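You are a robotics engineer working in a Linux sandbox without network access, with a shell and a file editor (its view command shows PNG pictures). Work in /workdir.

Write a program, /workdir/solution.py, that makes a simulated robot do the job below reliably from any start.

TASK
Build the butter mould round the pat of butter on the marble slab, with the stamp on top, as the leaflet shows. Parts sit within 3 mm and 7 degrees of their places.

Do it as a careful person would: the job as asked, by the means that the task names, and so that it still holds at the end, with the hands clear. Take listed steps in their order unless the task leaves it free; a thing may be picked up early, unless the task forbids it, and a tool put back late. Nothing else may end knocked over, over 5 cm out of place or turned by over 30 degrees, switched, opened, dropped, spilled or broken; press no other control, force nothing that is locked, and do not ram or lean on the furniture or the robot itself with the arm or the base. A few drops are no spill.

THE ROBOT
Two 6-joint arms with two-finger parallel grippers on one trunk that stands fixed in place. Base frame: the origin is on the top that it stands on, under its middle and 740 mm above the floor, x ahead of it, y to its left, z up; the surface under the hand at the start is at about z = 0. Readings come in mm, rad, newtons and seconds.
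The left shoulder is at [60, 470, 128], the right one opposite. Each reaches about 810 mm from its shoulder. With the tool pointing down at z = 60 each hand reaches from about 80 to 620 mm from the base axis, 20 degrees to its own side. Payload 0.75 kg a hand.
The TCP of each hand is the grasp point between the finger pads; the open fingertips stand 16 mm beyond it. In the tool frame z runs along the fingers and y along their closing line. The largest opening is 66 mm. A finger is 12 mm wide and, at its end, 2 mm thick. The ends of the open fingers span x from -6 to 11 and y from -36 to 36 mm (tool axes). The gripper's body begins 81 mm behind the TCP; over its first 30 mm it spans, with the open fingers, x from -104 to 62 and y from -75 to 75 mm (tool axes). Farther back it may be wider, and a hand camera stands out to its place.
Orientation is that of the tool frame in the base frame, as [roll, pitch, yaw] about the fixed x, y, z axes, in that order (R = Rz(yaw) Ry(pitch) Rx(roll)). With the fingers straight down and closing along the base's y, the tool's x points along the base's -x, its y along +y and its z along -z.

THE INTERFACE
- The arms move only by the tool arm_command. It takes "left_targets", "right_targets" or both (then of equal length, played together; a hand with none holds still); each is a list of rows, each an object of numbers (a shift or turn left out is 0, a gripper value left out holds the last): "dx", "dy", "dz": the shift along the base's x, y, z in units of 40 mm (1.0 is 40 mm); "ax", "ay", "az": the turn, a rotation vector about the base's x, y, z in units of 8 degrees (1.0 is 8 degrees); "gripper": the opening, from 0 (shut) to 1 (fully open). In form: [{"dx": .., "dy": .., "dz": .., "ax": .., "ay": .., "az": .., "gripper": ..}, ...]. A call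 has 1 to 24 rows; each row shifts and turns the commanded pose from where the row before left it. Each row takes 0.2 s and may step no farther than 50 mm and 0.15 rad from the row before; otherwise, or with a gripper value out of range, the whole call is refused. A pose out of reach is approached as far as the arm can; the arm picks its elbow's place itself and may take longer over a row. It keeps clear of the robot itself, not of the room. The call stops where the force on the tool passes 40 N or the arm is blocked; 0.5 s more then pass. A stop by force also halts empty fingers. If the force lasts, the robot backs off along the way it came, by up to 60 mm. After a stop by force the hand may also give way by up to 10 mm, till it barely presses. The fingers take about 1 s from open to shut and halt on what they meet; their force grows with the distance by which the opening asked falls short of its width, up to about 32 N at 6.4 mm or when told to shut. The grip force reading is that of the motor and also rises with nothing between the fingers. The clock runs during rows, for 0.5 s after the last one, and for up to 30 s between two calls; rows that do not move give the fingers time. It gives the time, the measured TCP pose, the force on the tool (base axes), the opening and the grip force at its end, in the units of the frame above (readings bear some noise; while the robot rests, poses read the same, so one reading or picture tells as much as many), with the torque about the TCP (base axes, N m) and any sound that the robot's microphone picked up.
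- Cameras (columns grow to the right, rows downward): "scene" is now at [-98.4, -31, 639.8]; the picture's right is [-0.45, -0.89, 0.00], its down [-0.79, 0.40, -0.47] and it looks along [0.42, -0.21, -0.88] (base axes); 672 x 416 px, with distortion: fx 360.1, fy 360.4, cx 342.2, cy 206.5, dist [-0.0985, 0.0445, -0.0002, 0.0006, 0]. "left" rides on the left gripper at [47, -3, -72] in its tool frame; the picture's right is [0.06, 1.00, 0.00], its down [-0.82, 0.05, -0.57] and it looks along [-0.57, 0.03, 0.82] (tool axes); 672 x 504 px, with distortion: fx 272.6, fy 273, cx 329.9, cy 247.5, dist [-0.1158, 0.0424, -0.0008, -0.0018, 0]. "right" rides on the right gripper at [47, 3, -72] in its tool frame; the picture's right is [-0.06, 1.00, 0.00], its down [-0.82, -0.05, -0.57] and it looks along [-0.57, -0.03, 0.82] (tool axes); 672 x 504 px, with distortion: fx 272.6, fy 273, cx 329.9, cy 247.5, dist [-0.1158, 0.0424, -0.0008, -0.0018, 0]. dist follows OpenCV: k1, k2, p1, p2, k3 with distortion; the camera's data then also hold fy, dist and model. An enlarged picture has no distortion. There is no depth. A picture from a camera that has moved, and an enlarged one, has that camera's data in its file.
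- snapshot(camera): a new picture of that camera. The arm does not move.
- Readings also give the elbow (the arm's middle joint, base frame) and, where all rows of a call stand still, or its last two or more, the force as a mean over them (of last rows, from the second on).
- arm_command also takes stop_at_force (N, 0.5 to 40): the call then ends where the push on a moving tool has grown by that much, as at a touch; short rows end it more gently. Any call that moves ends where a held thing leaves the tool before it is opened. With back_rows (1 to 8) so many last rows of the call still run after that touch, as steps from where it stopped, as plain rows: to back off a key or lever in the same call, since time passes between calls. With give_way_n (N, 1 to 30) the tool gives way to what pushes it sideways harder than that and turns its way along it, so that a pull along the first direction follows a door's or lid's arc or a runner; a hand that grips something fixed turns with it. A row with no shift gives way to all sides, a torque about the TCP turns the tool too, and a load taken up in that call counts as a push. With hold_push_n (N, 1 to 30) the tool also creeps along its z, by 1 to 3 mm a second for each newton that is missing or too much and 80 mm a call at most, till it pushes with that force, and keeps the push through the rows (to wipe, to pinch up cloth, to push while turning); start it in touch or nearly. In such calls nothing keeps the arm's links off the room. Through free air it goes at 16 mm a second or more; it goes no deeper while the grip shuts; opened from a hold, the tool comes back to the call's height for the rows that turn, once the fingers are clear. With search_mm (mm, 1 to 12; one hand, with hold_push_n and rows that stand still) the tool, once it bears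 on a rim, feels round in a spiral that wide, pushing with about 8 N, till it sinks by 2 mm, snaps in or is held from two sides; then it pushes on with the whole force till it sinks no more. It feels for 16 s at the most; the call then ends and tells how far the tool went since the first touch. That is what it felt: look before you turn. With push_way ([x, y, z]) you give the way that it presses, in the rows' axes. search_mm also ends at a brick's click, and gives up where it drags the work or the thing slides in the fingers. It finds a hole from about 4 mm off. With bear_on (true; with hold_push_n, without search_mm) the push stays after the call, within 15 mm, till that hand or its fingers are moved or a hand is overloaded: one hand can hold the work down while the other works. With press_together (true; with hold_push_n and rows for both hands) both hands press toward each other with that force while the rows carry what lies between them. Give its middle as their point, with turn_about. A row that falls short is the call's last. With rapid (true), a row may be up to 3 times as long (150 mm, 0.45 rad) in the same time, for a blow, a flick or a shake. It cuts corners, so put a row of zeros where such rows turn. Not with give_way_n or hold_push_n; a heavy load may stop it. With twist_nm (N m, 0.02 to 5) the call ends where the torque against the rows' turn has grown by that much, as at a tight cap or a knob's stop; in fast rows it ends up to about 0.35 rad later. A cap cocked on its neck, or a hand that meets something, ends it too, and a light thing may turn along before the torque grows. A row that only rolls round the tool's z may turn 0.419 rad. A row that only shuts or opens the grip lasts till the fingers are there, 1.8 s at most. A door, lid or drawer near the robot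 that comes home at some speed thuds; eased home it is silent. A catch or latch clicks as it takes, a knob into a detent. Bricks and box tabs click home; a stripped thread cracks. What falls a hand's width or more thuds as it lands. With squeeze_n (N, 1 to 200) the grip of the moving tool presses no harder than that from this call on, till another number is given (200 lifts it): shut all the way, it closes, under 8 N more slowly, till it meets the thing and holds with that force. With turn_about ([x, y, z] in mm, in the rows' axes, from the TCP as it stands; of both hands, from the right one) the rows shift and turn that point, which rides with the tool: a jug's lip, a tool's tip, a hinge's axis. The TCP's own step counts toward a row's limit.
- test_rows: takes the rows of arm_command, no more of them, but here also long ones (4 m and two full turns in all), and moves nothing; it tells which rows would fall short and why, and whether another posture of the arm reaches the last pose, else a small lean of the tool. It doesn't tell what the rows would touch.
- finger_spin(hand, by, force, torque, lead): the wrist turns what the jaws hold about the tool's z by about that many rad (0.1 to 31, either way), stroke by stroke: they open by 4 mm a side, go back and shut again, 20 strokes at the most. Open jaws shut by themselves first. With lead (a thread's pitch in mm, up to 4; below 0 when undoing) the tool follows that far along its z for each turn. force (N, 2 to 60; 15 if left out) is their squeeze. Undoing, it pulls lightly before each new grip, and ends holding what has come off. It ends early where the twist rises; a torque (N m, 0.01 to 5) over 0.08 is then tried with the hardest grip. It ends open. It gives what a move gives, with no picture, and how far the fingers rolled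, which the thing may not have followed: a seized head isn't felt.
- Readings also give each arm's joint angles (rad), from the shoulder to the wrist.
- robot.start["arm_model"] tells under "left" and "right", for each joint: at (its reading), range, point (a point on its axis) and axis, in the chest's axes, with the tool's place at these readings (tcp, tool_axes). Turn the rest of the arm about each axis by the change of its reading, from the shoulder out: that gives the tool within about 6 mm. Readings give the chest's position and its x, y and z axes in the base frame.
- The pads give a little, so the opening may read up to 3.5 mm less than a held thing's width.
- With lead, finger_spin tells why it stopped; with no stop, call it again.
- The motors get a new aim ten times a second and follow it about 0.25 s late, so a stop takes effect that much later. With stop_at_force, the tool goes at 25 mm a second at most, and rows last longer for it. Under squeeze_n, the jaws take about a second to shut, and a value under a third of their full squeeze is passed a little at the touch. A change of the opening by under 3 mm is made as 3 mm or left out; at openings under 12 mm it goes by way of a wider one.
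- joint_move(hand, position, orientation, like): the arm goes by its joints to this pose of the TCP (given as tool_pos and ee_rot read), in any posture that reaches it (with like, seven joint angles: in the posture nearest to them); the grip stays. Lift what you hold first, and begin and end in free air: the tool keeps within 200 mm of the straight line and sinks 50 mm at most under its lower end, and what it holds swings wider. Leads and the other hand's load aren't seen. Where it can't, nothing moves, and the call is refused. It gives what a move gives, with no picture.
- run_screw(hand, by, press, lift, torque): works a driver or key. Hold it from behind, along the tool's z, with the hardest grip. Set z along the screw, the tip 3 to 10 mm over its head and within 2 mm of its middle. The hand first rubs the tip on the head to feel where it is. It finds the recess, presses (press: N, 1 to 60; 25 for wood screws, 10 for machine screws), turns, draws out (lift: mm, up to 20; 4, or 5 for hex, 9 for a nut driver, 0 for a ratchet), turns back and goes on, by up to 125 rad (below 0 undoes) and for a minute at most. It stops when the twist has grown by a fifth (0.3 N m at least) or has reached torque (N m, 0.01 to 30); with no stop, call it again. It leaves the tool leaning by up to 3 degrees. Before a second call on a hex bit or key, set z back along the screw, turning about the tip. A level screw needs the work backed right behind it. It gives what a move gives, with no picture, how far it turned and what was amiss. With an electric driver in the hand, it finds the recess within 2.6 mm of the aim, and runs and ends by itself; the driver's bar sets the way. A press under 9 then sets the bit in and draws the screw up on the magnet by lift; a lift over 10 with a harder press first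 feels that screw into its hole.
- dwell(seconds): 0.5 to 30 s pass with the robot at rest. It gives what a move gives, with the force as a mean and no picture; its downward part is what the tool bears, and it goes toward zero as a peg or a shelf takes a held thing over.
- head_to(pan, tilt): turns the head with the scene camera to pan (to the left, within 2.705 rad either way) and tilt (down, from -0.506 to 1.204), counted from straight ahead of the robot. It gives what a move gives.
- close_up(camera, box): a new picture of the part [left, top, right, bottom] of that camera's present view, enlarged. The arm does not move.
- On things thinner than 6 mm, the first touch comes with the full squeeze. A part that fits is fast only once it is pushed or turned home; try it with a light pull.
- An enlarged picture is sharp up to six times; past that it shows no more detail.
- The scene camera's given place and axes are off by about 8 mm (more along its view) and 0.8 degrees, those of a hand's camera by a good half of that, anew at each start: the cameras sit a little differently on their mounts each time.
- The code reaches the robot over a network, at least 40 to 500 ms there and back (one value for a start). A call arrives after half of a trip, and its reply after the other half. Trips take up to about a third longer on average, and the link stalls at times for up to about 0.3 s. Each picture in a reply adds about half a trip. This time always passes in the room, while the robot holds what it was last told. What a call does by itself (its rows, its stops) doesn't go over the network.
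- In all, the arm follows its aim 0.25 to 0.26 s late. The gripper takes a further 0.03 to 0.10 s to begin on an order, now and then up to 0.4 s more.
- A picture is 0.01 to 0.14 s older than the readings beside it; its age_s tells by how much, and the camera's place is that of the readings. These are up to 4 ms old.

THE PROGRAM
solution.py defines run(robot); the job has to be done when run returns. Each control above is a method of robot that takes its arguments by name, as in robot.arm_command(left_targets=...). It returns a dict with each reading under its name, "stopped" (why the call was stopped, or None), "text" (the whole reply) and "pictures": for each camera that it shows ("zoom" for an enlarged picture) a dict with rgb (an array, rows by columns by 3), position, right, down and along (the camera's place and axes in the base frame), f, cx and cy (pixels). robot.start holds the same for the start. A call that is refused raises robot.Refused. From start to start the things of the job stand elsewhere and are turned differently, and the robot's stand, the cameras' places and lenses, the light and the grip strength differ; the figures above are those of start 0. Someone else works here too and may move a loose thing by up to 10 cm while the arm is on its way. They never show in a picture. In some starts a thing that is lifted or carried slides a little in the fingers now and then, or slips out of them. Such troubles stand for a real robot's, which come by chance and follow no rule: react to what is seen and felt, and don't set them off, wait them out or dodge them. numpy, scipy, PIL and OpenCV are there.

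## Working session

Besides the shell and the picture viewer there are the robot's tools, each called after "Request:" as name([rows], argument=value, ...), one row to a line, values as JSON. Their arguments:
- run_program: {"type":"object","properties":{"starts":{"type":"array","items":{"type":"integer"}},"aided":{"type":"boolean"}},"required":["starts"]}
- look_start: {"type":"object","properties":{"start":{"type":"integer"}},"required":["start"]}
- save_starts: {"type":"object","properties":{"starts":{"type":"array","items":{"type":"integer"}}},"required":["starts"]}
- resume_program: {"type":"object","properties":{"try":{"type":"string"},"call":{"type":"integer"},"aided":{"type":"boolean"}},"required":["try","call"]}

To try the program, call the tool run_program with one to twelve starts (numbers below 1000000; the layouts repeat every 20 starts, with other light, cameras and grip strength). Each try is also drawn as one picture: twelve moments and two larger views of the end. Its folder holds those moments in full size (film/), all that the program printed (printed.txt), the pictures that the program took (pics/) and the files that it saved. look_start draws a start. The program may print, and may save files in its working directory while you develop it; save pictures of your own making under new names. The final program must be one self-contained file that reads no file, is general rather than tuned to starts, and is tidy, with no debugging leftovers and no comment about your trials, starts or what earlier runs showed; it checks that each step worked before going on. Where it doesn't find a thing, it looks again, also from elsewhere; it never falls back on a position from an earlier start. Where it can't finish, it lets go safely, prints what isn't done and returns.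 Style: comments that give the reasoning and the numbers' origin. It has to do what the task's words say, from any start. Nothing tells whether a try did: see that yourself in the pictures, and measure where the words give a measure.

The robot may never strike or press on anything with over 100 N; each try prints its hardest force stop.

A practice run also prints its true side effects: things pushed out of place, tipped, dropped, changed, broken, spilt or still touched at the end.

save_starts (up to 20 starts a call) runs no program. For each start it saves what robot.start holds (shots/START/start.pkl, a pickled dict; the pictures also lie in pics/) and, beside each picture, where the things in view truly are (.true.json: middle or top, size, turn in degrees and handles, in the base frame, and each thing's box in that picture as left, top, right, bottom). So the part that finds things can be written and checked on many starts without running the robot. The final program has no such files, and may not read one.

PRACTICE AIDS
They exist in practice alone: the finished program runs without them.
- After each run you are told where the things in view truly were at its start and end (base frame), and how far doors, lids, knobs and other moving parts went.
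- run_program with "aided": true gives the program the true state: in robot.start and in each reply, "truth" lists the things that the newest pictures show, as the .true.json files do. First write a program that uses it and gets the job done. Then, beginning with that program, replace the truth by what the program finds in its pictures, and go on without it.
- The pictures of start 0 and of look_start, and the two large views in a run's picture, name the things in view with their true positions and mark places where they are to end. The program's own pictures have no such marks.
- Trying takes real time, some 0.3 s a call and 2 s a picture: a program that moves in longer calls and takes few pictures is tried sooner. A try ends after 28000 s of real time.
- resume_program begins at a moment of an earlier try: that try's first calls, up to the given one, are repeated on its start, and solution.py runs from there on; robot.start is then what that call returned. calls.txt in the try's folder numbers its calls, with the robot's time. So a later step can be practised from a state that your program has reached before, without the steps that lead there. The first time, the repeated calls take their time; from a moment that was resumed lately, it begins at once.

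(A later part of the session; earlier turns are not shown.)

```bash
cd /workdir; cat dev/g_world.py dev/h_plan.py
```

```text
from f_arm import *
from devbug import DEBUG
# ======================================================================
# The table and what is on it
# ======================================================================
HERE = np.eye(4)
FLIP = flat(0, 0, 0, np.pi)
PINCH = flat(3, 0, 8)       # the middle of the pads' last 15 mm, in the tool's frame
# How far a thing may have gone since it was last seen: mm along, and degrees about, x, y and z.
ON_TABLE = (1.5, 1.5, 0.04), (0.03, 0.03, 1.0)
IN_SLOT = (0.6, 0.6, 0.3), (0.7, 0.7, 0.5)
SEATED = (1.0, 1.0, 0.4), (1.2, 1.2, 0.7)
LET_GO = (2.0, 2.0, 3.0), (3.0, 3.0, 3.0)
HELD = (1.0, 0.4, 1.0), (0.7, 2.0, 0.7)         # in the tool's axes: it swivels about the closing line


class Thing(Body):
    """A thing of the job.  It stands on, or is held by, the body 'on' (None: the table)."""

    def __init__(self, name, shape, on=None, T=None, leeway=ON_TABLE):
        super().__init__(name, shape, T)
        self.put(on, leeway)
        self.haunts = []        # where to look for it first if it gets lost, as (on, leeway, seat)

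    @property
    def seat(self):
        """Its pose on what it stands on."""
        return self.T if self.on is None else inv(self.on.T) @ self.T

    def put(self, on, leeway, rest=None):
        """'rest' is a seat near which it must stay; that keeps the fit of a half-hidden part from drifting."""
        self.on, self.leeway, self.rest = on, leeway, rest

    def tie(self, slack=1.0):
        about = inv(self.T) @ self.on.T @ PINCH if self.leeway is HELD else inv(pose(turn=turn_of(self.T)))
        return Tie(self, self.seat if self.rest is None else self.rest, *(slack * np.array(self.leeway)), self.on, about)


def resting(body, shift, turn):
    return Tie(body, body.T, (shift, shift, 0.04), (0.03, 0.03, turn))


class World:
    def __init__(self, robot):
        self.robot = robot
        self.arms = [Arm(robot, name) for name in ("left", "right")]
        self.head, self.head_error, self.overview, self.gaze = Body("head camera"), HERE, None, None
        self.post, self.leaflet = Body("mast", POST), Body("leaflet", LEAFLET)
        self.slab, self.stamp = Thing("slab", SLAB), Thing("stamp", STAMP_SHAPE)
        # The pat lies 4 mm up in its dish, and the boards stand 8 mm up in the slots of their blocks.
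        self.pat = Thing("pat of butter", PAT, T=flat(0, 0, 4))
        self.dish = Thing("dish", DISH_SHAPE, self.pat)
        blocks = Thing("long block", SIDE_BLOCK), Thing("small block", END_BLOCK)
        self.sides = [Thing("long side", SIDE, blocks[0], flat(0, y, 8), IN_SLOT) for y in (-28, 28)]
        self.ends = [Thing("short end", END, blocks[1], flat(x, 0, 8), IN_SLOT) for x in (-27, 27)]
        self.things = [self.slab, *blocks, *self.sides, *self.ends, self.pat, self.dish, self.stamp]
        self.lost = set(self.things) | {self.leaflet}
        self.surveyed = False

    @property
    def known(self):
        return [b for b in self.things if b not in self.lost]

    @property
    def fixtures(self):
        return [b for b in (self.post, self.leaflet) if b not in self.lost]

    @property
    def bodies(self):
        return self.known + self.fixtures + [b for arm in self.arms for b in arm.bodies]

    def group(self, thing):
        return [thing] + [b for b in self.things if b.on is thing]

    # ---------------------------------------------------------------- pictures
    def aim_head(self, pan, tilt):
        if (pan, tilt) == self.gaze:
            return
        self.gaze = pan, tilt
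        self.robot.head_to(pan=pan, tilt=tilt)
        self.robot.dwell(seconds=0.5)
        picture = self.robot.snapshot(camera="scene")["pictures"]["scene"]
        if self.overview is not None:
            self.head_error = inv(self.head_given) @ self.head.T
        self.head_given = camera_pose(picture)
        self.head.T = self.head_given @ self.head_error
        self.overview = View(picture, self.head)

    def close_up(self, things, margin=10):
        """An enlarged picture of these things from the head."""
        px = self.overview.project(np.vstack([apply(b.place, b.shape.corners) for b in things]))
        size = np.array(self.overview.rgb.shape[1::-1], float)
        zoom = np.clip(np.min(size / (np.ptp(px, axis=0) + 2 * margin)), 1.2, 6)
        corner = np.clip((px.min(0) + px.max(0) - size / zoom) / 2, 0, size - size / zoom)
        reply = self.robot.close_up(camera="scene", box=[int(v) for v in np.r_[corner, corner + size / zoom]])
        return View(reply["pictures"]["zoom"], self.head)

    def hand_view(self, arm):
        return View(self.robot.snapshot(camera=arm.name)["pictures"][arm.name], arm.camera)

    def locate_camera(self, arm):
        """Find how a hand's camera sits on its mount from the open fingers in its picture."""
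        view = self.hand_view(arm)
        view.camera = loose = Body("camera", T=arm.camera.place)
        fit = Fit([view], arm.fingers, arm.fingers, [Tie(loose, loose.T, (3, 3, 6), 0.4)])
        fit.solve((50, 35, 20, 12, 7, 4, 3))
        found = all(fit.shows(finger) for finger in arm.fingers)
        if found:
            arm.camera.mount = inv(arm.hand.T) @ loose.T
        return found

    def look(self, arm, focus):
        """Measure the hand and the things round it in one fit to the hand's and the head's pictures.

        The things in 'focus' have to show, and no neighbour may have gone.
        """
        views = [self.hand_view(arm), self.close_up(focus)]
        near = [b for b in self.known if b in focus or np.linalg.norm((b.T - arm.hand.T)[:2, 3]) < 260]
        before = [(b, b.T) for b in self.known + [arm.hand]]
        riding = arm.bodies[:3] + [arm.load] * (arm.load is not None)
        for slack in (1, 3):
            ties = [arm.tie(slack)] + [b.tie(slack) for b in self.known]
            if slack > 1 or np.linalg.norm(arm.q - arm.last_seen) > 0.3 or not arm.seen:
                grip = inv(arm.hand.T) @ riding[-1].place
                align(views[0], arm.hand, [b for b in self.known + self.fixtures if b not in riding], riding)
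                if arm.load is not None:
                    arm.load.T = arm.hand.T @ grip
            fit = Fit(views, near, self.bodies, ties).solve((30, 18, 10, 6, 4, 3) if slack == 1 else (60, 40, 25, 15, 8, 5, 3))
            good, total = np.sum([fit.support(b, views[0], 0.6) for b in near if b is not arm.load], 0)
            absent = [b for b in near if fit.misses(b, 0.5 if b in focus else 0.35, views[0] if b is arm.load else None)]
            DEBUG.look(self, arm, fit, views, near, absent)
            if (good >= 0.45 * total or total < 20) and not absent:
                arm.learn(fit.doubt[fit.columns(arm.hand), fit.columns(arm.hand)])
                return fit
            for body, T in before:
                body.T = T
        raise Setback("not seen where expected: " + (", ".join(b.name for b in absent) or "the hand"))

    # ---------------------------------------------------------------- finding
    def free_masks(self):
        """The colour masks of the overview, with the known things blotted out."""
        blot = np.ones(self.overview.rgb.shape[:2], np.uint8)
        for body in self.known:
            for solid in body.shape.solids:
                if FAMILY[solid.colour] in (BROWN, YELLOW):
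                    px = self.overview.project(apply(body.T, solid.corners))
                    cv2.fillConvexPoly(blot, cv2.convexHull(np.round(px).astype(np.int32)), 0)
        return [m * blot for m in colour_families(self.overview)]

    def behind_leaflet(self, T):
        x, y, _ = apply(inv(self.leaflet.T), T[:3, 3])
        return self.leaflet not in self.lost and y > -96 and abs(x) < 210 + 0.3 * (y + 96)

    def find(self, group):
        """Look for a thing with all that stood on it; the best matches are checked in close-ups."""
        origin = flat(*group[0].T[:2, 3], 0, yaw_of(group[0].T))
        pieces = [(b.shape, inv(origin) @ b.T) for b in group if b is not self.dish]
        family = FAMILY[pieces[0 if group[0] is self.slab else -1][0].colour]
        others = [b for b in self.bodies if b not in group]
        carrier = Body("group")
        riders = [Body(b.name, b.shape, parent=carrier, mount=inv(origin) @ b.T) for b in group]
        telling = [r for r in riders if r.shape.colour not in (BLOCK, ROBOT)] or riders
        head, first = self.head.T, len(self.known) == 0
        yaws = FULL_TURN if self.surveyed else HALF_TURN
        for score, T in candidates(self.overview, self.free_masks(), pieces, family, yaws, 5):
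            if score < 0.45 or self.behind_leaflet(T):
                continue
            view = None
            for twist in (0, -18, 18):      # a small, round thing's yaw is unsure in the overview
                carrier.T = T @ flat(0, 0, 0, twist * DEG)
                view = view or self.close_up(riders)
                # The first thing found also shows, by its size, how far off the camera is.
                ties = [resting(carrier, 6, 8)] + [Tie(self.head, head, (4, 4, 16), 0.4)] * first
                fit = Fit([view], riders, riders + others, ties).solve((45, 30, 20, 14, 9, 6, 4))
                DEBUG.fit(fit)
                if all(fit.shows(r, 0.6, 1.0) for r in telling):
                    for body, rider in zip(group, riders):
                        body.T = rider.place
                    self.lost -= set(group)
                    return view
                self.head.T = head
        return None

    def find_at_haunts(self, thing):
        for on, leeway, seat in thing.haunts:
            thing.put(on, leeway)
            thing.T = seat if on is None else on.T @ seat
            view = self.close_up([thing], 20)
            fit = Fit([view], [thing], self.bodies + [thing], [thing.tie(3)]).solve((30, 20, 12, 7, 4, 3))
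            DEBUG.fit(fit)
            if fit.shows(thing, 0.7):
                self.lost.discard(thing)
                return view
        thing.put(None, ON_TABLE)
        thing.T = HERE
        return None

    def find_leaflet(self):
        facing, foot = np.arange(-126, -53, 6) * DEG, flat(0, 96)
        for score, T in candidates(self.overview, self.free_masks(), [(LEAFLET_FOOT, foot)], PALE, facing, 2):
            card = Body("leaflet", LEAFLET, T @ foot)
            fit = Fit([self.overview], [card], [card] + self.known, [resting(card, 15, 4)])
            if score > 0.6 and fit.solve((20, 12, 7, 4)).shows(card, 0.4):
                self.leaflet.T = card.T
                self.lost.discard(self.leaflet)
                return

    def face_notches(self, side, views):
        """Turn a long side's model so that its notches are where the pictures show them."""
        unlike = np.zeros(2)
        for view, (k, y), x in itertools.product(views, enumerate((3.6, -3.6)), (-45, 45)):
            spots = apply(side.T, [(x + dx, y, 62) for dx in (-3.5, 0, 3.5, -10, 10)])
            eye, px = view.camera.place[:3, 3], view.project(spots)
            depth = cast(eye, unit(spots - eye), self.bodies)[0]
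            if view.inside(px, 2).all() and np.all(depth > np.linalg.norm(spots - eye, axis=1) - 3):
                rgb = view.colours(px[None])[0]
                unlike[k] += np.abs(rgb[:3] - rgb[3:].mean(0)).mean()
        DEBUG.say("notches", unlike)
        if unlike[1] > unlike[0]:
            side.T = side.T @ FLIP

    def survey(self):
        """Check what is known and look for what is lost.  The things' sizes correct the camera's pose."""
        self.overview = View(self.robot.snapshot(camera="scene")["pictures"]["scene"], self.head)
        views, bases = [], [b for b in self.things if b.on is None]
        for base in bases:
            group = [b for b in self.group(base) if b not in self.lost and len(b.shape.edges)]
            if group:
                views.append(self.close_up(group))
                fit = Fit(views[-1:], group, self.bodies, [b.tie(2) for b in self.group(base)])
                fit.solve((20, 12, 7, 4, 3))
                DEBUG.fit(fit)
                for thing in filter(fit.misses, group):
                    self.lost |= set(self.group(thing))
        views += [self.find_at_haunts(b) for b in self.things if b in self.lost and b.haunts]
        for base in [b for b in self.things if b.on is None]:
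            if base in self.lost:
                views.append(self.find(self.group(base)))
            if base is self.slab:
                self.find_leaflet()
        views = [v for v in views if v is not None]
        standing = [b for b in self.known if b.leeway is not HELD]
        if not self.surveyed and not self.lost:
            ties = [Tie(self.head, self.head_given, (7, 7, 14), 0.8)]
            ties += [resting(b, 20, 2) if b.on is None and b is not self.pat else b.tie() for b in standing if b is not self.pat]
            ties += [Tie(self.pat, self.pat.T, (20, 20, 0.1), (0.03, 0.03, 2))]
            fit = Fit(views, standing, self.bodies, ties).solve((10, 7, 5, 4, 3))
            DEBUG.fit(fit)
            self.find_leaflet()
            self.surveyed = True
        for side in self.sides:
            if side in standing and side.on is not self.slab:
                self.face_notches(side, views)
from g_world import *
# ======================================================================
# Planning: grips, clearances and ways
# ======================================================================


def gap(a, b, enough=40.0):
    """About how far apart two bodies are (never overrated by much); at most 'enough'."""
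    for one, other in ((a, b), (b, a)):
        T = inv(other.place) @ one.place
        if np.linalg.norm(apply(T, one.shape.middle) - other.shape.middle) > a.shape.radius + b.shape.radius + enough:
            break
        points = apply(T, one.shape.wire)
        corners = other.shape.corners
        points = points[np.all((points > corners.min(0) - enough) & (points < corners.max(0) + enough), 1)]
        if len(points):
            heights = points @ other.shape.planes[:, :3].T + other.shape.planes[:, 3]
            enough = min(enough, np.maximum.reduceat(heights, other.shape.firsts, axis=1).min())
    return enough


def clearance(movers, obstacles):
    """The least gap between these bodies and the obstacles or the table."""
    least = min(apply(m.place, m.shape.corners)[:, 2].min() for m in movers)
    for mover, obstacle in itertools.product(movers, obstacles):
        least = gap(mover, obstacle, min(least, 40.0))
    return least


def hand_at(T, opening):
    """The palm and the two fingers of a hand at T."""
    return [Body("palm", PALM, T)] + [Body("finger", FINGERS[s], T @ flat(0, s * opening / 2)) for s in (-1, 1)]


class Hold:
    """A way to hold a kind of thing: pinched at a point, across a width, from any of several sides.

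    'closing' gives the frames (in the thing's) whose y is the closing line and whose z is the way that
    the fingers point when they are not tilted.
    """

    def __init__(self, point, closing, width, opening, squeeze=200):
        self.frames = [pose(point) @ R for R in closing]
        self.width, self.opening, self.squeeze = width, opening, squeeze

    def grips(self, tilts):
        """The tool's poses in the thing's frame, with their tilts about the closing line."""
        return [(F @ pose(turn=(0, tilt, 0)) @ inv(PINCH), tilt) for F in self.frames for tilt in tilts]


def from_above(*degrees):
    return [flat(0, 0, 0, d * DEG) @ DOWN for d in degrees]


# The fingertips stand 7.6 mm beyond the pinch.  On a long side they stay 4 mm above the pat's top, on
# an end 8 mm.  Soft food dents from about 7 N, and the pat weighs little over 1 N.
HOLDS = {SIDE: Hold((0, 0, 58), from_above(0, 180), 11, 30),
         END: Hold((0, 0, 52), from_above(90, 270), 8, 28),
         PAT: Hold((0, 0, 19), from_above(0, 180), 45, 66, squeeze=4),
         STAMP_SHAPE: Hold((0, 0, 44), from_above(*range(0, 360, 30)), 27, 52)}
TILTS = np.arange(-48, 49, 6) * DEG
ABOVE = 40.0        # how far a thing is lifted straight out of its place, or comes straight down into it


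SPOT = Shape([prism([(65, 0), (65, 60)], ROBOT)])       # room to put any part down in


class Plan:
    def __init__(self, arm, thing, hold, grip, goal, cost):
        self.arm, self.thing, self.hold, self.grip, self.goal, self.cost = arm, thing, hold, grip, goal, cost


def strain(arm, T, margin=0.0):
    """How awkward a pose is for the arm: near a joint's limit, or far out; infinite if out of reach."""
    q = arm.angles(T)
    room = np.minimum(q - LOWEST, HIGHEST - q)
    return np.inf if room.min() < -margin else float(np.sum(np.exp(-room / 0.2)))


def takings(world, thing, hold, start):
    """The ways to take hold of a thing at 'start', as (arm, grip, cost)."""
    options = []
    for arm, (grip, tilt) in itertools.product(world.arms, hold.grips(TILTS)):
        cost = (tilt / (25 * DEG)) ** 2 + strain(arm, start @ grip)
        if np.isfinite(cost) and arm.reaches(raised(start @ grip, ABOVE)):
            options.append((arm, grip, cost))
    return options


def plan_move(world, thing, goals, passes, start=None):
    """The easiest way for either arm to take the thing to one of the goals; None if there is none.

    'passes' are the poses, in a goal's frame, that it goes through on its way in.  It is taken at
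    'start'; without that, where it now is, and a thing in the hand keeps its grip.
    """
    hold, holder = HOLDS[thing.shape], next((a for a in world.arms if a.load is thing and start is None), None)
    start = thing.T if start is None else start
    options = []
    for arm, grip, taking in [(holder, inv(thing.T) @ holder.hand.T, 0)] if holder else takings(world, thing, hold, start):
        for goal in goals:
            margin = 0.07 if holder else 0      # a grip comes out a few degrees off its plan
            cost = taking + 2 * strain(arm, goal @ grip, margin)
            if np.isfinite(cost) and all(np.isfinite(strain(arm, goal @ P @ grip, margin + 0.04)) for P in passes):
                options.append(Plan(arm, thing, hold, grip, goal, cost))
    others = [b for b in world.known + world.fixtures if b is not thing]
    best = None
    for plan in sorted(options, key=lambda p: p.cost):
        if best is not None and plan.cost > best.cost:
            break
        for T, opening in ((plan.goal, hold.width + 10), (start, hold.opening))[:1 if holder else 2]:
            palm, *fingers = hand_at(T @ plan.grip, opening)
            room = min(clearance([palm], others + [Body("part", thing.shape, T)]) - 8, 4 * clearance(fingers, others) - 2)
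            plan.cost += np.inf if room < -6 * bool(holder) else 2 * np.exp(-room / 6)
        if np.isfinite(plan.cost) and (best is None or plan.cost < best.cost):
            best = plan
    return best


def plan_relay(world, thing, goals, passes):
    """The first of two moves, for a thing that no arm can take to its goal in one."""
    others = [b for b in world.known + world.fixtures if b is not thing]
    if thing is world.pat:      # food is put down only on the slab
        spots = [world.slab.T @ flat(x, 0, 24) for x in (0, -40, 40)]
    else:
        spots = [flat(x, y) for x in range(140, 380, 40) for y in range(-200, 201, 40)]
        room = [clearance([Body("spot", SPOT, raised(T, 20))], others) for T in spots]
        spots = sorted((T for T, r in zip(spots, room) if r > 5), key=lambda T: np.hypot(T[0, 3] - 220, T[1, 3]))[:10]
    options = []
    for spot, yaw in itertools.product(spots, np.arange(0, 360 if thing.shape is SIDE else 180, 30) * DEG):
        stop = spot @ flat(0, 0, 0, yaw)
        first = plan_move(world, thing, [stop], [flat(0, 0, ABOVE)])
        second = first and plan_move(world, thing, goals, passes, stop)
        if second:
            options.append((first.cost + second.cost, first))
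            if options[-1][0] < 1.5:
                break
    return min(options, key=lambda o: o[0], default=(0, None))[1]


def route(world, arm, T, opening):
    """Joint readings by which the hand, with its load, gets to T well clear of everything."""
    other = next(a for a in world.arms if a is not arm)
    obstacles = [b for b in world.known + world.fixtures if b is not arm.load] + other.bodies

    def room(q):
        hand = arm.true_pose(q)
        movers = hand_at(hand, opening)
        if arm.load is not None:
            movers.append(Body("load", arm.load.shape, hand @ inv(arm.hand.T) @ arm.load.T))
        return clearance(movers, obstacles)

    def detour(q, rise, pull):
        hand = arm.true_pose(q)
        inward = unit(arm.joints.shoulder[:2] - hand[:2, 3])
        return np.clip(arm.angles(flat(*pull * inward, rise) @ hand), LOWEST, HIGHEST)

    start, end = arm.q, arm.angles(T)
    ends = [(arm.true_pose(q), room(q)) for q in (start, end)]
    best = (-np.inf, None)
    for rise, pull, lead in itertools.product((0, 30, 60, 100), (0, 40, 100), (0.12, 0)):
        stations = [detour(start + s * (end - start), rise, pull) for s in (lead, 1 - lead)] + [end]
        spare = np.inf
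        for a, b in zip([start] + stations, stations):
            for q in np.linspace(a, b, int(np.abs(b - a) @ (25, 25, 20, 10, 10, 5)) + 2)[1:]:
                # On the way the hand may be 2 cm off; near either end it is known as well as it is there.
                need = min([28] + [0.8 * r + 0.1 * np.linalg.norm(offset(E, arm.true_pose(q)) * (1, 1, 1, 100, 100, 100))
                                   for E, r in ends])
                spare = min(spare, room(q) - need)
            if spare < best[0]:
                break
        best = max(best, (spare, stations), key=lambda b: b[0])
        if spare > 0:
            break
    DEBUG.say("route", rise, pull, lead, round(best[0], 1), [round(r) for _, r in ends])
    if best[0] < -12:
        raise Setback(f"no clear way for the {arm.name} arm")
    return best[1]
```

```bash
cd /workdir; cat dev/i_job.py
```

```text
from h_plan import *
# ======================================================================
# The job
# ======================================================================
IN_DEGREES = np.array([1, 1, 1, DEG, DEG, DEG])


def askew(shift, degrees=(0, 0, 0), pivot=(0, 0, 0)):
    """A pose near a thing's place: turned about one of its points, then shifted."""
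    return pose(np.add(shift, pivot), np.multiply(degrees, DEG)) @ pose(np.negative(pivot))


def within_reach(arm, T):
    """T, drawn toward the shoulder as far as is needed."""
    inward = unit(arm.joints.shoulder[:2] - T[:2, 3])
    poses = [flat(*pull * inward) @ T for pull in range(0, 200, 5)]
    return next((P for P in poses if arm.angles(P)[2] > LOWEST[2]), poses[-1])


def within(T, aim, close):
    """T is nearer to the aim than 'close': mm along, and degrees about, the aim's axes."""
    return bool(np.all(np.abs(offset(aim, T) / IN_DEGREES) < close))


Stage = namedtuple("Stage", "past_x past_y depth roll pitch need", defaults=(None,))


class Entry:
    """A way into an opening that is tighter than the arm can aim.

    The part is tilted so that one corner leads.  That corner goes below the rim short of the walls, and
    is then drawn against them, which lines up all the rest.  All is in the frame of the part's place;
    'play' is the way from there to these walls.  Each stage aims the corner so far past the walls and
    below the rim, at a roll and pitch (degrees), and has worked if it gets deeper than 'need'.
    The first stage hovers, the second dips, and the last brings in the whole foot.
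    """

    def __init__(self, rim, corner, play, *stages):
        self.rim, self.corner, self.play, self.stages = rim, corner, np.array(play), [Stage(*s) for s in stages]
        self.toward = np.sign(self.play)

    def at(self, stage):
        shift = self.play + self.toward * stage[:2]
        return askew((*shift, self.rim - stage.depth), (stage.roll, stage.pitch, 0), self.corner)

    def hover(self, **changes):
        return self.at(self.stages[0]._replace(**changes))


# A groove leaves a side 1 mm each way along it and 0.3 mm across.  The side leans away from the pat, and
# at 8 degrees both of its lower edges are in from a depth of 1.5 mm on.
GROOVE_ENTRIES = {end: Entry(10, (64 * end, -5.5, 0), (end, -0.3),
                             (-6, -1.7, -5, 8, 6 * end), (-6, -1.7, 1.5, 8, 6 * end), (-6, 2.5, 3.5, 8, 6 * end, 2.2),
                             (1.5, 0.8, 6, 0, 6 * end, 3), (1, 0, 8.5, 0, 1.2 * end, 1.2)) for end in (-1, 1)}
# The sides lean over under very little force, so the ends and the stamp hardly press them.
NOTCH_ENTRY = Entry(52, (0, 28.2, 0), (0, 0.8),
                    (0, -2.2, -5, -8, 0), (0, -2.2, 3, -8, 0), (0, 0.5, 4, -8, 0, 1.2), (0, 0.2, 9, -1.5, 0, 1.2))
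# The stamp passes the tops of the ends first, and those of the sides 14 mm lower.
STAMP_ENTRIES = (Entry(30, (40, 0, 0), (1, 0),
                       (-3, 0, -5, 0, 5), (-3, 0, 3, 0, 5), (1, 0, 4, 0, 5, 1.2), (0.3, 0, 8, 0, 1, 1.2)),
                 Entry(16, (0, 24, 0), (0, 1),
                       (0, -2, -5, -5, 0), (0, -1.5, 2, -5, 0), (0, 0.1, 3, -5, 0, 0.8), (0, 0.1, 7, -1, 0, 1.2)))


class Step:
    """One step of the leaflet: its parts, and their places in the slab's frame, each in all its ways round."""

    def __init__(self, parts, places, passes, put):
        self.parts, self.places, self.passes, self.put = parts, places, passes, put


def both_ways(T):
    return [T, T @ FLIP]


class Job:
    def __init__(self, robot):
        self.world = w = World(robot)
        self.located = set()
        # The slab's top is at 24, its grooves are 10 deep, the pat is 36 high, and the notches are 90 apart.
        self.steps = [
            Step([w.pat], [both_ways(flat(0, 0, 24))], [flat(0, 0, 30)], self.put_pat),
            Step(w.sides, [[turn @ flat(0, -30.5, 14)] for turn in (HERE, FLIP)],
                 [entry.hover() for entry in GROOVE_ENTRIES.values()] + [flat(0, 0, 54)], self.put_side),
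            Step(w.ends, [both_ways(flat(x, 0, 24)) for x in (-45, 45)], [NOTCH_ENTRY.hover()], self.put_end),
            Step([w.stamp], [both_ways(flat(0, 0, 60))], [entry.hover() for entry in STAMP_ENTRIES], self.put_stamp)]

    # ---------------------------------------------------------------- moving
    def travel(self, arm, T):
        arm.swing(route(self.world, arm, within_reach(arm, T), arm.width))

    def park(self, arm):
        """Take a hand out to its own side, where it hides nothing from the head."""
        side = np.sign(arm.joints.shoulder[1])
        T = flat(290, 400 * side, 230, -0.3 * side) @ DOWN
        if np.linalg.norm(arm.hand.T[:3, 3] - T[:3, 3]) > 40:
            self.travel(arm, T)

    def steer(self, arm, body, aim, focus, close):
        """Move and look until the body (the hand or its load) is within 'close' of aim().

        Each move scatters by a millimetre or two.  The readings are right over such short ways, so they
        serve for the corrections between the pictures.
        """
        for _ in range(3):
            for _ in range(4):
                arm.move(aim() @ inv(body.T) @ arm.hand.T)
                DEBUG.say("    move", offset(aim(), body.T) / IN_DEGREES)
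                if within(body.T, aim(), close):
                    break
            self.world.look(arm, focus)
            DEBUG.say("steer", offset(aim(), body.T) / IN_DEGREES)
            if within(body.T, aim(), 1.25 * np.array(close)):
                return
        if not within(body.T, aim(), 3 * np.array(close)):
            raise Setback(f"the {body.name} does not get to where it should")

    def pick(self, plan):
        world, arm, thing, hold = self.world, plan.arm, plan.thing, plan.hold
        for other in world.arms:
            if other is not arm:
                self.park(other)
        self.travel(arm, raised(thing.T @ plan.grip, 70))
        arm.grip(hold.opening)
        world.look(arm, [thing])
        self.steer(arm, arm.hand, lambda: raised(thing.T @ plan.grip, 32), [thing], (4, 3, 6, 2, 3, 2))
        self.steer(arm, arm.hand, lambda: thing.T @ plan.grip, [thing], (2.5, 1.3, 1.6, 1, 2, 1))
        arm.grip(0, squeeze_n=hold.squeeze)
        DEBUG.say("gripped", arm.width, DEBUG.robot.last[arm.name + "_grip_force"])
        if not hold.width - 4.5 < arm.width < hold.width + 2:
            arm.grip(hold.opening)
            raise Setback(f"the fingers did not close on the {thing.name}")
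        thing.haunts = [(thing.on, thing.leeway, thing.seat), (world.slab, SEATED, inv(world.slab.T) @ plan.goal)]
        for rider in world.group(thing)[1:]:
            rider.put(None, ON_TABLE)
        # The fingers have drawn it to their middle.
        aside = offset(arm.hand.T, thing.T @ plan.grip)[1]
        thing.T = flat(*-aside * arm.hand.T[:3, 1]) @ thing.T
        arm.load = thing
        thing.put(arm.hand, HELD)
        arm.move(raised(arm.hand.T, ABOVE))
        world.look(arm, [thing])
        DEBUG.say("in hand", offset(plan.grip, inv(thing.T) @ arm.hand.T) / IN_DEGREES)

    def let_go(self, arm, base, rest):
        """Open the fingers a little, and leave straight upward.  'rest' is where the load will settle, if known."""
        thing, arm.load = arm.load, None
        if rest is None:
            thing.put(base, LET_GO)
        elif base is None:
            thing.put(None, ON_TABLE)
        else:
            thing.put(base, SEATED, inv(base.T) @ rest)
        thing.T = thing.T if rest is None else rest
        arm.grip(min(arm.width + 14, FULL_OPENING))
        arm.move(within_reach(arm, raised(arm.hand.T, 45)))
        self.world.look(arm, [thing])

    def bring(self, arm, T, focus):
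        self.travel(arm, T @ inv(arm.load.T) @ arm.hand.T)
        self.world.look(arm, focus)

    def push(self, arm, T, speed=12):
        """Aim the load at T, whatever it meets on the way: the soft joints give, at 1 to 3 N a mm."""
        arm.move(T @ inv(arm.load.T) @ arm.hand.T, speed, touching=True)

    def set_down(self, arm, place, base, close):
        """Stand the load gently on a level top, within 'close' of place()."""
        thing, focus = arm.load, [arm.load] + [base] * (base is not None)
        self.bring(arm, raised(place(), 45), focus)
        self.steer(arm, thing, lambda: raised(place(), 14), focus, (3, 3, 4, 1.5, 1.5, 2))
        for leniency in (1, 1, 1.2, 1.5, 2):
            self.steer(arm, thing, lambda: raised(place(), 4), focus, (close, close, 2, 1, 1, close))
            self.push(arm, raised(place(), 0.3))
            if offset(place(), thing.T)[2] > 1.8:
                self.push(arm, raised(place(), -1.2))
            self.world.look(arm, focus)
            DEBUG.say("down", offset(place(), thing.T) / IN_DEGREES, DEBUG.force(arm))
            if within(thing.T, place(), leniency * np.array((close, close, 2.2, 3, 3, 2 * close))):
                break
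            arm.move(raised(arm.hand.T, 4))
        x, y, z, _, _, yaw = offset(place(), thing.T)
        self.let_go(arm, base, place() @ flat(x, y, 0, yaw) if z < 5 else None)

    def feel_in(self, arm, place, entry):
        """Go through an entry's stages.  Where friction holds the corner back, the aim moves on."""
        thing, extra, lined_up = arm.load, np.zeros(3), np.zeros(2, bool)
        foot = thing.shape.corners[thing.shape.corners[:, 2] == 0]
        self.push(arm, place() @ entry.at(entry.stages[1]))
        for stage in entry.stages[2:]:
            for _ in range(4):
                self.push(arm, place() @ flat(*extra) @ entry.at(stage), 8)
                self.world.look(arm, [thing, self.world.slab])
                T = inv(place()) @ thing.T
                corner = apply(T, entry.corner)
                past = ((corner - entry.corner)[:2] - entry.play) * entry.toward
                depth = entry.rim - (apply(T, foot)[:, 2].max() if stage is entry.stages[-1] else corner[2])
                DEBUG.say("entry", entry.stages.index(stage), offset(place(), thing.T) / IN_DEGREES, "past", past, "depth", round(depth, 1), extra)
                pressed = np.array(stage[:2]) > 0
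                short = pressed & (past < (-1.2, -0.7))
                if depth > stage.need and not np.any(short & ~lined_up):
                    break
                if np.any(pressed & (past > 1.2)) and corner[2] > entry.rim - 0.5:
                    return False        # it stands on the rim, beyond the opening
                extra += np.r_[1.8 * short * entry.toward, -1.2 * (depth < 0.5 or not short.any())]
            else:
                return False
            extra, lined_up = extra * (0.5, 0.5, 0), lined_up | pressed
        return True

    def enter(self, arm, place, entry):
        """Bring the whole foot of the load below the rim of an opening."""
        focus = [arm.load, self.world.slab]
        for _ in range(5):
            self.steer(arm, arm.load, lambda: place() @ entry.hover(), focus, (1.5, 1.1, 2, 1, 1, 0.6))
            if self.feel_in(arm, place, entry):
                return
            DEBUG.say("AGAIN")
            arm.move(raised(arm.hand.T, 9))
            self.world.look(arm, focus)
        raise Setback(f"the {arm.load.name} does not go in")

    def seat(self, arm, place, heights):
        """Guide a board down, aiming at these heights above its place, and let go once it is home."""
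        thing, focus = arm.load, [arm.load, self.world.slab]
        for z in heights:
            self.push(arm, raised(place(), z), 20)
            self.world.look(arm, focus)
            DEBUG.say("seat", z, offset(place(), thing.T) / IN_DEGREES, DEBUG.force(arm), arm.width)
            if offset(place(), thing.T)[2] < 1.5:
                return self.let_go(arm, self.world.slab, place())
        self.let_go(arm, self.world.slab, None)

    # ---------------------------------------------------------------- the steps
    def put_pat(self, arm, place):
        self.set_down(arm, lambda: self.world.slab.T @ place, self.world.slab, 1.1)

    def put_side(self, arm, place):
        world, side = self.world, arm.load
        # Both sides go toward the same end of their grooves, the one that the pat is nearer to.
        first = next((b for b in world.sides if b.on is world.slab), world.pat)
        end = np.copysign(1, offset(world.slab.T @ place, first.T)[0])
        entry = GROOVE_ENTRIES[end]
        self.bring(arm, world.slab.T @ place @ flat(0, -8, 70), [side, world.slab])
        # It comes down beside the pat, which stands 36 mm high, well to the outside.
        self.steer(arm, side, lambda: world.slab.T @ place @ entry.hover(past_y=4, depth=-9),
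                   [side, world.slab], (3, 2.5, 4, 2, 2, 1))
        self.enter(arm, lambda: world.slab.T @ place, entry)
        self.seat(arm, lambda: world.slab.T @ place @ flat(0.8 * end, 0), (-1.5, -4, -7))

    def notch_line(self, place, height):
        """An end's place, set right between the two notches as they now stand at this height of the sides."""
        T = self.world.slab.T @ place
        notches = [min((apply(inv(T) @ b.T, (x, 3.5, height)) for x in (-45, 45)), key=lambda p: abs(p[0]))
                   for b in self.world.sides]
        a, b = sorted(notches, key=lambda p: p[1])
        return T @ flat(*(a + b)[:2] / 2, 0, -np.arctan2(*(b - a)[:2]))

    def put_end(self, arm, place):
        self.bring(arm, raised(self.notch_line(place, 62), 85), [arm.load, self.world.slab])
        self.enter(arm, lambda: self.notch_line(place, 62), NOTCH_ENTRY)
        self.seat(arm, lambda: self.notch_line(place, 0), (25, -1, -4, -7))

    def cavity(self, place):
        """The stamp's place, set right between the four boards as they now stand."""
        T = self.world.slab.T @ place
        middle = [np.mean([apply(inv(T) @ b.T, (0, 0, 62)) for b in pair], 0)
                  for pair in (self.world.ends, self.world.sides)]
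        return T @ flat(middle[0][0], middle[1][1])

    def put_stamp(self, arm, place):
        stamp, slab = arm.load, self.world.slab
        self.bring(arm, raised(self.cavity(place), 65), [stamp, slab])
        stamp.put(arm.hand, HELD, stamp.seat)       # inside the mould little of it shows
        for entry in STAMP_ENTRIES:
            self.enter(arm, lambda: self.cavity(place), entry)
        # It ends over the slab's middle, so that no side stays leaning, and is let go just short of the pat.
        self.steer(arm, stamp, lambda: raised(slab.T @ place, 3), [stamp, slab], (1.4, 1.1, 1.8, 2, 2, 1.5))
        x, y, _, _, _, yaw = offset(slab.T @ place, stamp.T)
        self.let_go(arm, slab, slab.T @ place @ flat(x, y, 0, yaw))

    # ---------------------------------------------------------------- the order of work
    def sits(self, thing, ways, limit):
        """The thing's middle is within 'limit' mm of its place, and it is turned by less than 5 degrees."""
        if thing in self.world.lost or thing.leeway is HELD:
            return False
        middle = pose(thing.shape.middle)
        misses = [offset(self.world.slab.T @ place @ middle, thing.T @ middle) / IN_DEGREES for place in ways]
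        return any(np.linalg.norm(m[:3]) < limit and np.linalg.norm(m[3:]) < 5 for m in misses)

    def to_do(self):
        """The first unfinished step, with only its loose parts and its empty places.

        The task's 3 mm get a margin for the measurement.  A part that later ones enclose is partly hidden,
        but cannot stray far, so more is allowed for it.
        """
        first, limit = None, 2.6
        for step in reversed(self.steps):
            empty = [ways for ways in step.places if not any(self.sits(b, ways, limit) for b in step.parts)]
            if empty:
                loose = [b for b in step.parts if not any(self.sits(b, ways, limit) for ways in step.places)]
                first = Step(loose, empty, step.passes, step.put)
            if len(empty) < len(step.places):
                limit = 4.0
        return first

    def goals(self, places):
        return [self.world.slab.T @ place for ways in places for place in ways]

    def choose(self, step):
        """Pair the parts with the places so that the moves are easiest in all; gives the one to begin with.

        A move to a stop on the way is marked as not direct.
        """
        world, best = self.world, None
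        held = next((arm.load for arm in world.arms if arm.load), None)
        if held and held not in step.parts:
            own = next(s for s in self.steps if held in s.parts)
            return plan_relay(world, held, self.goals(own.places), own.passes), False
        for order in itertools.permutations(step.parts):
            moves = [(plan_move(world, thing, self.goals([ways]), step.passes), thing, ways)
                     for thing, ways in zip(order, step.places)]
            costs = [plan.cost if plan else 20 for plan, _, _ in moves]
            if best is None or sum(costs) < best[0]:
                best = sum(costs), moves[order.index(held) if held else int(np.argmin(costs))]
        plan, thing, ways = best[1]
        return (plan, True) if plan else (plan_relay(world, thing, self.goals([ways]), step.passes), False)

    def work(self):
        world = self.world
        while step := self.to_do():
            plan, direct = self.choose(step)
            if plan is None:
                raise Setback(f"no arm can bring the {step.parts[0].name}")
            DEBUG.say("PLAN", plan.thing.name, plan.arm.name, round(plan.cost, 1), direct, plan.goal[:3, 3])
            place = inv(world.slab.T) @ plan.goal
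            if plan.arm.load is None:
                self.pick(plan)
            if direct:
                step.put(plan.arm, place)
            else:
                self.set_down(plan.arm, lambda: plan.goal, world.slab if plan.thing is world.pat else None, 3)
            DEBUG.say("PUT", plan.thing.name, offset(world.slab.T @ place, plan.thing.T) / IN_DEGREES)

    def stand_back(self):
        """Take both hands up and aside, with whatever they still hold."""
        world = self.world
        reply = world.robot.dwell(seconds=2.0)      # fingers that have lost their load get time to shut
        for arm in world.arms:
            arm.take(reply)
            if arm.load is not None and arm.width < 3:
                world.lost.add(arm.load)
                arm.load.put(None, ON_TABLE)
                arm.load = None
            if arm.hand.T[2, 3] < 170:
                arm.move(within_reach(arm, raised(arm.hand.T, min(70, 180 - arm.hand.T[2, 3]))))
        for arm in world.arms:
            self.park(arm)

    def take_stock(self):
        """Find out how everything stands, looking from elsewhere for what doesn't show."""
        world = self.world
        self.stand_back()
        for arm in world.arms:
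            if arm not in self.located and world.locate_camera(arm):
                self.located.add(arm)
        for pan in (0, 0.4, -0.4):
            world.aim_head(pan, 1.08)
            world.survey()
            if world.lost <= {world.leaflet}:
                return
        raise Setback("not found: " + ", ".join(b.name for b in world.lost))


def run(robot):
    job = Job(robot)
    for _ in range(8):
        try:
            job.take_stock()
            if job.to_do() is None:
                print("The mould is built.")
                return
            job.work()
        except (Setback, robot.Refused) as trouble:
            print("Looking again:", trouble)
            DEBUG.say("SETBACK", trouble)
```

```bash
cd /workdir; cat dev/rec.py dev/devbug.py dev/dbg.py dev/mont.py /tmp/snap.py /tmp/snap19.py /tmp/score.py /tmp/ed.py /tmp/t5.py /tmp/tr2.py /tmp/rd.py; ls runs; df -h /workdir | tail -1
```

```text
"""Development only: record the calls of a run, and replay them."""
import pickle, zlib, time, numpy as np, cv2
class Rec:
    def __init__(s,robot): s._r=robot; s.start=robot.start; s.Refused=robot.Refused; s.f=open('rec.pkl','wb'); pickle.dump(('start',{},robot.start),s.f); s.n=0; s.last=robot.start; s.truth=robot.start.get('truth')
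    def __getattr__(s,name):
        def call(**kw):
            r=getattr(s._r,name)(**kw); s.n+=1
            if r.get('truth'): s.truth=r['truth']
            pickle.dump((name,kw,r),s.f); s.f.flush()
            if 't' in r: s.last=r
            return r
        return call
def load(path):
    f=open(path,'rb'); out=[]
    while True:
        try: out.append(pickle.load(f))
        except (EOFError,pickle.UnpicklingError): return out
class End(BaseException): pass
class Replay:
    class Refused(Exception): pass
    def __init__(s,path,stop=None): s.L=load(path); s.start=s.L[0][2]; s.n=0; s.last=s.start; s.stop=stop or len(s.L)-1; s.truth=s.start.get('truth')
    def __getattr__(s,name):
        def call(**kw):
            if s.n>=s.stop: raise End('end of record')
            s.n+=1; n,k,r=s.L[s.n]
            if n!=name: raise End(f'diverged at {s.n}: {n} vs {name}')
            if 't' in r: s.last=r
            return r
        return call
"""Development only."""
import numpy as np, cv2, time, os
np.set_printoptions(precision=2,suppress=True,linewidth=200)
class Debug:
    n=0; robot=None; save=True; out='.'
    f=None
    def say(s,*a):
        s.f=s.f or open(s.out+'/log.txt','w')
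        print(f'[{getattr(s.robot,"n",0)}]',*a,file=s.f,flush=True)
    def pic(s,fit,tag):
        from dbg import draw; from mont import mont
        if s.save:
            s.n+=1; mont([draw(fit,v) for v in fit.views],min(3,len(fit.views)),f'{s.out}/dbg_{getattr(s.robot,"n",0):03d}_{s.n:03d}_{tag}.jpg')
    def fit(s,fit):
        s.say('fit',' '.join(f'{b.name}{fit.support(b,None,1.0)}' for b in fit.targets)); s.pic(fit,'fit'); s.truth()
    def look(s,w,arm,fit,views,near,absent):
        from a_geom import offset
        d=offset(arm.true_pose(arm.q),arm.hand.T)*[1,1,1,57.3,57.3,57.3]
        s.say('  look',arm.name,'surprise',d,' '.join(f'{b.name.split()[-1]}:%d/%d,%d/%d'%(fit.support(b,views[0],.5)+fit.support(b,views[1],.5)) for b in near if fit.support(b)[1]),'ABSENT' if absent else '',*[b.name for b in absent]); s.pic(fit,'look'); s.truth()
    def force(s,arm): return np.array(s.robot.last[arm.name+'_force'])
    prev={}
    def truth(s):
        tr=s.robot.truth or []
        for t in tr:
            c=np.array(t['centre'],float); old=s.prev.setdefault(t['name'],[])
            if not any(np.linalg.norm(c-o[0])<8 and abs(t.get('tilt',0)-o[1])<10 for o in old[-3:]):
                old.append((c,t.get('tilt',0))); s.say('      TRUTH',t['name'],t['centre'],'yaw',t.get('yaw'),'tilt',t.get('tilt'))
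DEBUG=Debug()
from c_fit import *
from mont import mont
def draw(fit,view,scale=1):
    im=view.rgb.astype(np.uint8).copy()
    if scale!=1: im=cv2.resize(im,None,fx=scale,fy=scale,interpolation=cv2.INTER_LINEAR)
    for v,b,m in fit.seen:
        if v is not view: continue
        px=view.project(apply(b.place,m['local']))
        close=m['found']&(np.abs(m['left'])<np.maximum(1.2,0.35/m['scale']))
        for p,c in zip(px,close):
            q=(p+0.5)*scale-0.5
            cv2.circle(im,(int(q[0]*16),int(q[1]*16)),22,(0,255,0) if c else (255,0,0),-1,cv2.LINE_AA,4)
    return im
def wire(im,view,bodies,col=(255,255,0)):
    for b in bodies:
        for s in b.shape.solids:
            P=apply(b.place,s.corners)
            if (apply(inv(view.camera.place),P)[:,2]<5).any(): continue
            h=cv2.convexHull(view.project(P).astype(np.float32))
            cv2.polylines(im,[np.round(h).astype(np.int32)],True,col,1)
    return im
def campose(p):
    T=np.eye(4); M=np.stack([p['right'],p['down'],p['along']],1); u,_,vt=np.linalg.svd(M); T[:3,:3]=u@vt; T[:3,3]=p['position']; return T
def toolpose(r,h):
    T=np.eye(4); T[:3,:3]=Rotation.from_euler('xyz',r[h+'_ee_rot']).as_matrix(); T[:3,3]=r[h+'_tool_pos']; return T

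SH={'grooved marble slab':SLAB,'long mould side':SIDE,'short mould end':END,'pat of butter':PAT,'butter stamp':STAMP_SHAPE,
'long slotted block':SIDE_BLOCK,'small slotted block':END_BLOCK,'butter dish':DISH_SHAPE,'leaflet':LEAFLET}
def truthbodies(tr): return [Body(t['name'],SH[t['name']],flat(*t['centre'][:2],t['foot_top_z'][0],t['yaw']*DEG)) for t in tr if t['name'] in SH]
def robotbodies(r):
    out=[Body('post',POST)]
    for h in('left','right'):
        hand=Body('hand',PALM,toolpose(r,h)); out+=[hand]+[Body('f',FINGERS[s],parent=hand,mount=flat(0,s*r[h+'_width']/2)) for s in(-1,1)]
    return out
import sys, numpy as np, cv2
def mont(ims,cols,out,scale=1):
    h=max(i.shape[0] for i in ims); w=max(i.shape[1] for i in ims)
    rows=(len(ims)+cols-1)//cols
    W=np.zeros((h*rows,w*cols,3),np.uint8)
    for k,i in enumerate(ims): W[(k//cols)*h:(k//cols)*h+i.shape[0],(k%cols)*w:(k%cols)*w+i.shape[1]]=i
    if scale!=1: W=cv2.resize(W,None,fx=scale,fy=scale,interpolation=cv2.INTER_AREA)
    cv2.imwrite(out,W[...,::-1])
"""replay a run and pickle the Job at a call; or load such a pickle"""
import sys,pickle,os; sys.path.insert(0,'/workdir/dev')
import i_job
from i_job import *
from rec import *
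def consts():
    out={}
    for k,v in vars(i_job).items():
        if k.isupper() and k!='DEBUG' and not isinstance(v,(int,float)):
            out[k]=v
            if isinstance(v,dict): out.update({f'{k}.{i}':x for i,x in enumerate(v.values())})
    return out
def save(obj,path,robot):
    ids={id(v):k for k,v in consts().items()}; ids[id(robot)]='robot'
    class P(pickle.Pickler):
        def persistent_id(s,o): return ids.get(id(o))
    P(open(path,'wb')).dump(obj)
def restore(path,robot=None):
    c=consts(); c['robot']=robot
    class U(pickle.Unpickler):
        def persistent_load(s,k): return c[k]
    return U(open(path,'rb')).load()
def replay(run,stop=None,out='/tmp/rep'):
    os.makedirs(out,exist_ok=True); DEBUG.out=out; DEBUG.f=None; DEBUG.save=False
    R=DEBUG.robot=Replay(f'/workdir/runs/{run}/rec.pkl',stop); jobs=[]; init=Job.__init__
    def hook(s,r): init(s,r); jobs.append(s)
    Job.__init__=hook
    try: i_job.run(R)
    except End as e: print(run,e)
    Job.__init__=init
    return jobs[0],R
if __name__=='__main__':
    j,R=replay(sys.argv[1],int(sys.argv[2]),'/tmp/rep_'+sys.argv[1]); save(j.world,f'/tmp/snap_{sys.argv[1]}_{sys.argv[2]}.pkl',R)
"""replay a run and pickle the Job at a call; or load such a pickle"""
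import sys,pickle,os; sys.path.insert(0,'/tmp/dev_019')
import i_job
from i_job import *
from rec import *
def consts():
    out={}
    for k,v in vars(i_job).items():
        if k.isupper() and k!='DEBUG' and not isinstance(v,(int,float)):
            out[k]=v
            if isinstance(v,dict): out.update({f'{k}.{i}':x for i,x in enumerate(v.values())})
    return out
def save(obj,path,robot):
    ids={id(v):k for k,v in consts().items()}; ids[id(robot)]='robot'
    class P(pickle.Pickler):
        def persistent_id(s,o): return ids.get(id(o))
    P(open(path,'wb')).dump(obj)
def restore(path,robot=None):
    c=consts(); c['robot']=robot
    class U(pickle.Unpickler):
        def persistent_load(s,k): return c[k]
    return U(open(path,'rb')).load()
def replay(run,stop=None,out='/tmp/rep'):
    os.makedirs(out,exist_ok=True); DEBUG.out=out; DEBUG.f=None; DEBUG.save=False
    R=DEBUG.robot=Replay(f'/workdir/runs/{run}/rec.pkl',stop); jobs=[]; init=Job.__init__
    def hook(s,r): init(s,r); jobs.append(s)
    Job.__init__=hook
    try: i_job.run(R)
    except End as e: print(run,e)
    Job.__init__=init
    return jobs[0],R
if __name__=='__main__':
    j,R=replay(sys.argv[1],int(sys.argv[2]),'/tmp/rep_'+sys.argv[1]); save(j.world,f'/tmp/snap_{sys.argv[1]}_{sys.argv[2]}.pkl',R)
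"""last true pose of each part against its place; and the troubles in the log"""
import sys,re,glob; sys.path.insert(0,'/workdir/dev')
from a_geom import *
from rec import load
NOM={'butter':(0,0,42),'stamp':(0,0,88),'side+':(0,30.5,45),'side-':(0,-30.5,45),'end+':(45,0,57),'end-':(-45,0,57)}
for d in sorted(glob.glob(f'/workdir/runs/{sys.argv[1]}_*')):
    L=load(d+'/rec.pkl'); S=None; last={}
    for i,(n,k,r) in enumerate(L):
        tr=r.get('truth') or []
        for t in tr:
            if 'slab' in t['name']: S=flat(*t['centre'][:2],0,t['yaw']*DEG); sy=t['yaw']
        for t in tr:
            if S is None or not any(w in t['name'] for w in ('mould','pat of','stamp')): continue
            p=apply(inv(S),t['centre'])
            if np.abs(p[:2]).max()>70: continue
            key=t['name'].split()[-1]+('' if 'butter' in t['name'] else '+-'[int(p[1 if 'side' in t['name'] else 0]<0)])
            last[key]=(np.linalg.norm(p-NOM[key]),abs((t['yaw']-sy+90)%180-90),t['tilt'])
    log=open(d+'/log.txt').read()
    print(d.split('/')[-1],len(L),' '.join(f'{k}:{last[k][0]:.1f}/{max(last[k][1:]):.0f}' if k in last else k+':-' for k in NOM),'again',log.count('AGAIN'),'absent',log.count('ABSENT'),'setb',log.count('SETBACK'))
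def sub(path,a,b):
    path='/workdir/dev/'+path
    s=open(path).read(); assert s.count(a)==1,(path,a,s.count(a)); open(path,'w').write(s.replace(a,b))
import sys; sys.path.insert(0,'/workdir/dev')
from i_job import *
import pickle,json,time
from dbg import SH
DEBUG.out='/tmp/dump'
class R: pass
def job(s):
    r=R(); r.start=pickle.load(open(f'/workdir/shots/{s}/start.pkl','rb')); jb=Job(r); w=jb.world
    tr={}
    for c in('scene','left','right'):
        j=json.load(open(f'/workdir/shots/{s}/pics/000_{c}.true.json'))
        for t in (j if isinstance(j,list) else j['things']): tr[(t['name'],round(t['centre'][0]))]=t
    for t in tr.values():
        if t['name'] not in SH: continue
        b=next(b for b in w.things+[w.leaflet] if b.shape is SH[t['name']] and b in w.lost)
        b.T=flat(*t['centre'][:2],t['foot_top_z'][0],t['yaw']*DEG); w.lost.discard(b)
    return jb
if __name__=='__main__':
  for s in map(int,sys.argv[1:] or range(20)):
    j=job(s); w=j.world; t0=time.time(); out=[]
    for k in range(12):
        st=j.to_do()
        if not st: break
        p,d=j.choose(st)
        if p is None: out.append('NONE'); break
        z=(p.thing.T@p.grip)[2,2]; out.append(f'{p.thing.name.split()[-1][:3]}:{p.arm.name[0]}{np.arccos(-z)/DEG:2.0f}/{p.cost:4.1f}'+('' if d else f' VIA {p.goal[:2,3]}'))
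        p.thing.T=p.goal
    print(s,*out,len(w.lost),round(time.time()-t0,1))
"""truth of the parts near the slab, in its frame, when they change"""
import sys; sys.path.insert(0,'/workdir/dev')
from a_geom import *
from rec import load
L=load(sys.argv[1]+'/rec.pkl'); S=None; last={}; lo,hi=int(sys.argv[2]),int(sys.argv[3])
for i,(n,k,r) in enumerate(L):
    tr=r.get('truth') or []
    for t in tr:
        if 'slab' in t['name']: S=flat(*t['centre'][:2],0,t['yaw']*DEG); sy=t['yaw']
    out=[]
    for t in tr:
        if S is None or not any(w in t['name'] for w in sys.argv[4:] or ('mould','pat of','stamp')): continue
        p=apply(inv(S),t['centre'])
        if np.abs(p[:2]).max()>70: continue
        key=t['name'].split()[-1]+('' if 'butter' in t['name'] else '+-'[int(p[1 if 'side' in t['name'] else 0]<0)])
        v=(tuple(t['centre']),t['yaw'],t['tilt'])
        if last.get(key)!=v: out.append(f"{key} {p[0]:.1f},{p[1]:.1f},{p[2]:.0f} y{(t['yaw']-sy+90)%180-90:.0f} t{t['tilt']}")
        last[key]=v
    if out and lo<=i<=hi: print(i,' | '.join(sorted(out)))
import sys; sys.path.insert(0,'/workdir/dev')
from rec import load
import numpy as np
np.set_printoptions(precision=3,suppress=True,linewidth=220)
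L=load(f'/workdir/runs/{sys.argv[1]}/rec.pkl'); a=sys.argv[4]
for i in range(int(sys.argv[2]),int(sys.argv[3])+1):
    n,k,r=L[i]
    if n in('snapshot','close_up'): continue
    rows=k.get(a+'_targets') or []
    tot=np.array([sum(x.get(c,0) for x in rows) for c in ('dx','dy','dz','ax','ay','az')])*[40,40,40,8,8,8]
    print(i,n,len(rows),tot.round(1),[x['gripper'] for x in rows if 'gripper' in x],'->',r['t'],r[a+'_tool_pos'],np.array(r[a+'_joint angles']),r[a+'_width'],r[a+'_force'],r['stopped'],[kk for kk in r if 'sound' in kk and r[kk]] and r.get('sound'))
002_start5
003_start5
004_start5
005_start5
006_start1
006_start9
007_start0
007_start18
007_start3
007_start8
008_start0
008_start10
008_start12
008_start14
008_start3
008_start8
009_start3
010_start3
011_start3
012_start3
013_start3
014_start3
015_start12
015_start3
015_start5
016_start12
016_start3
016_start5
017_start10
017_start12
017_start16
017_start8
018_start10
018_start12
018_start16
018_start8
019_start0
019_start1
019_start11
019_start13
019_start14
019_start2
019_start3
019_start4
019_start5
019_start6
019_start7
019_start9
/dev/vda        252G  9.7G   72G  12% /
```

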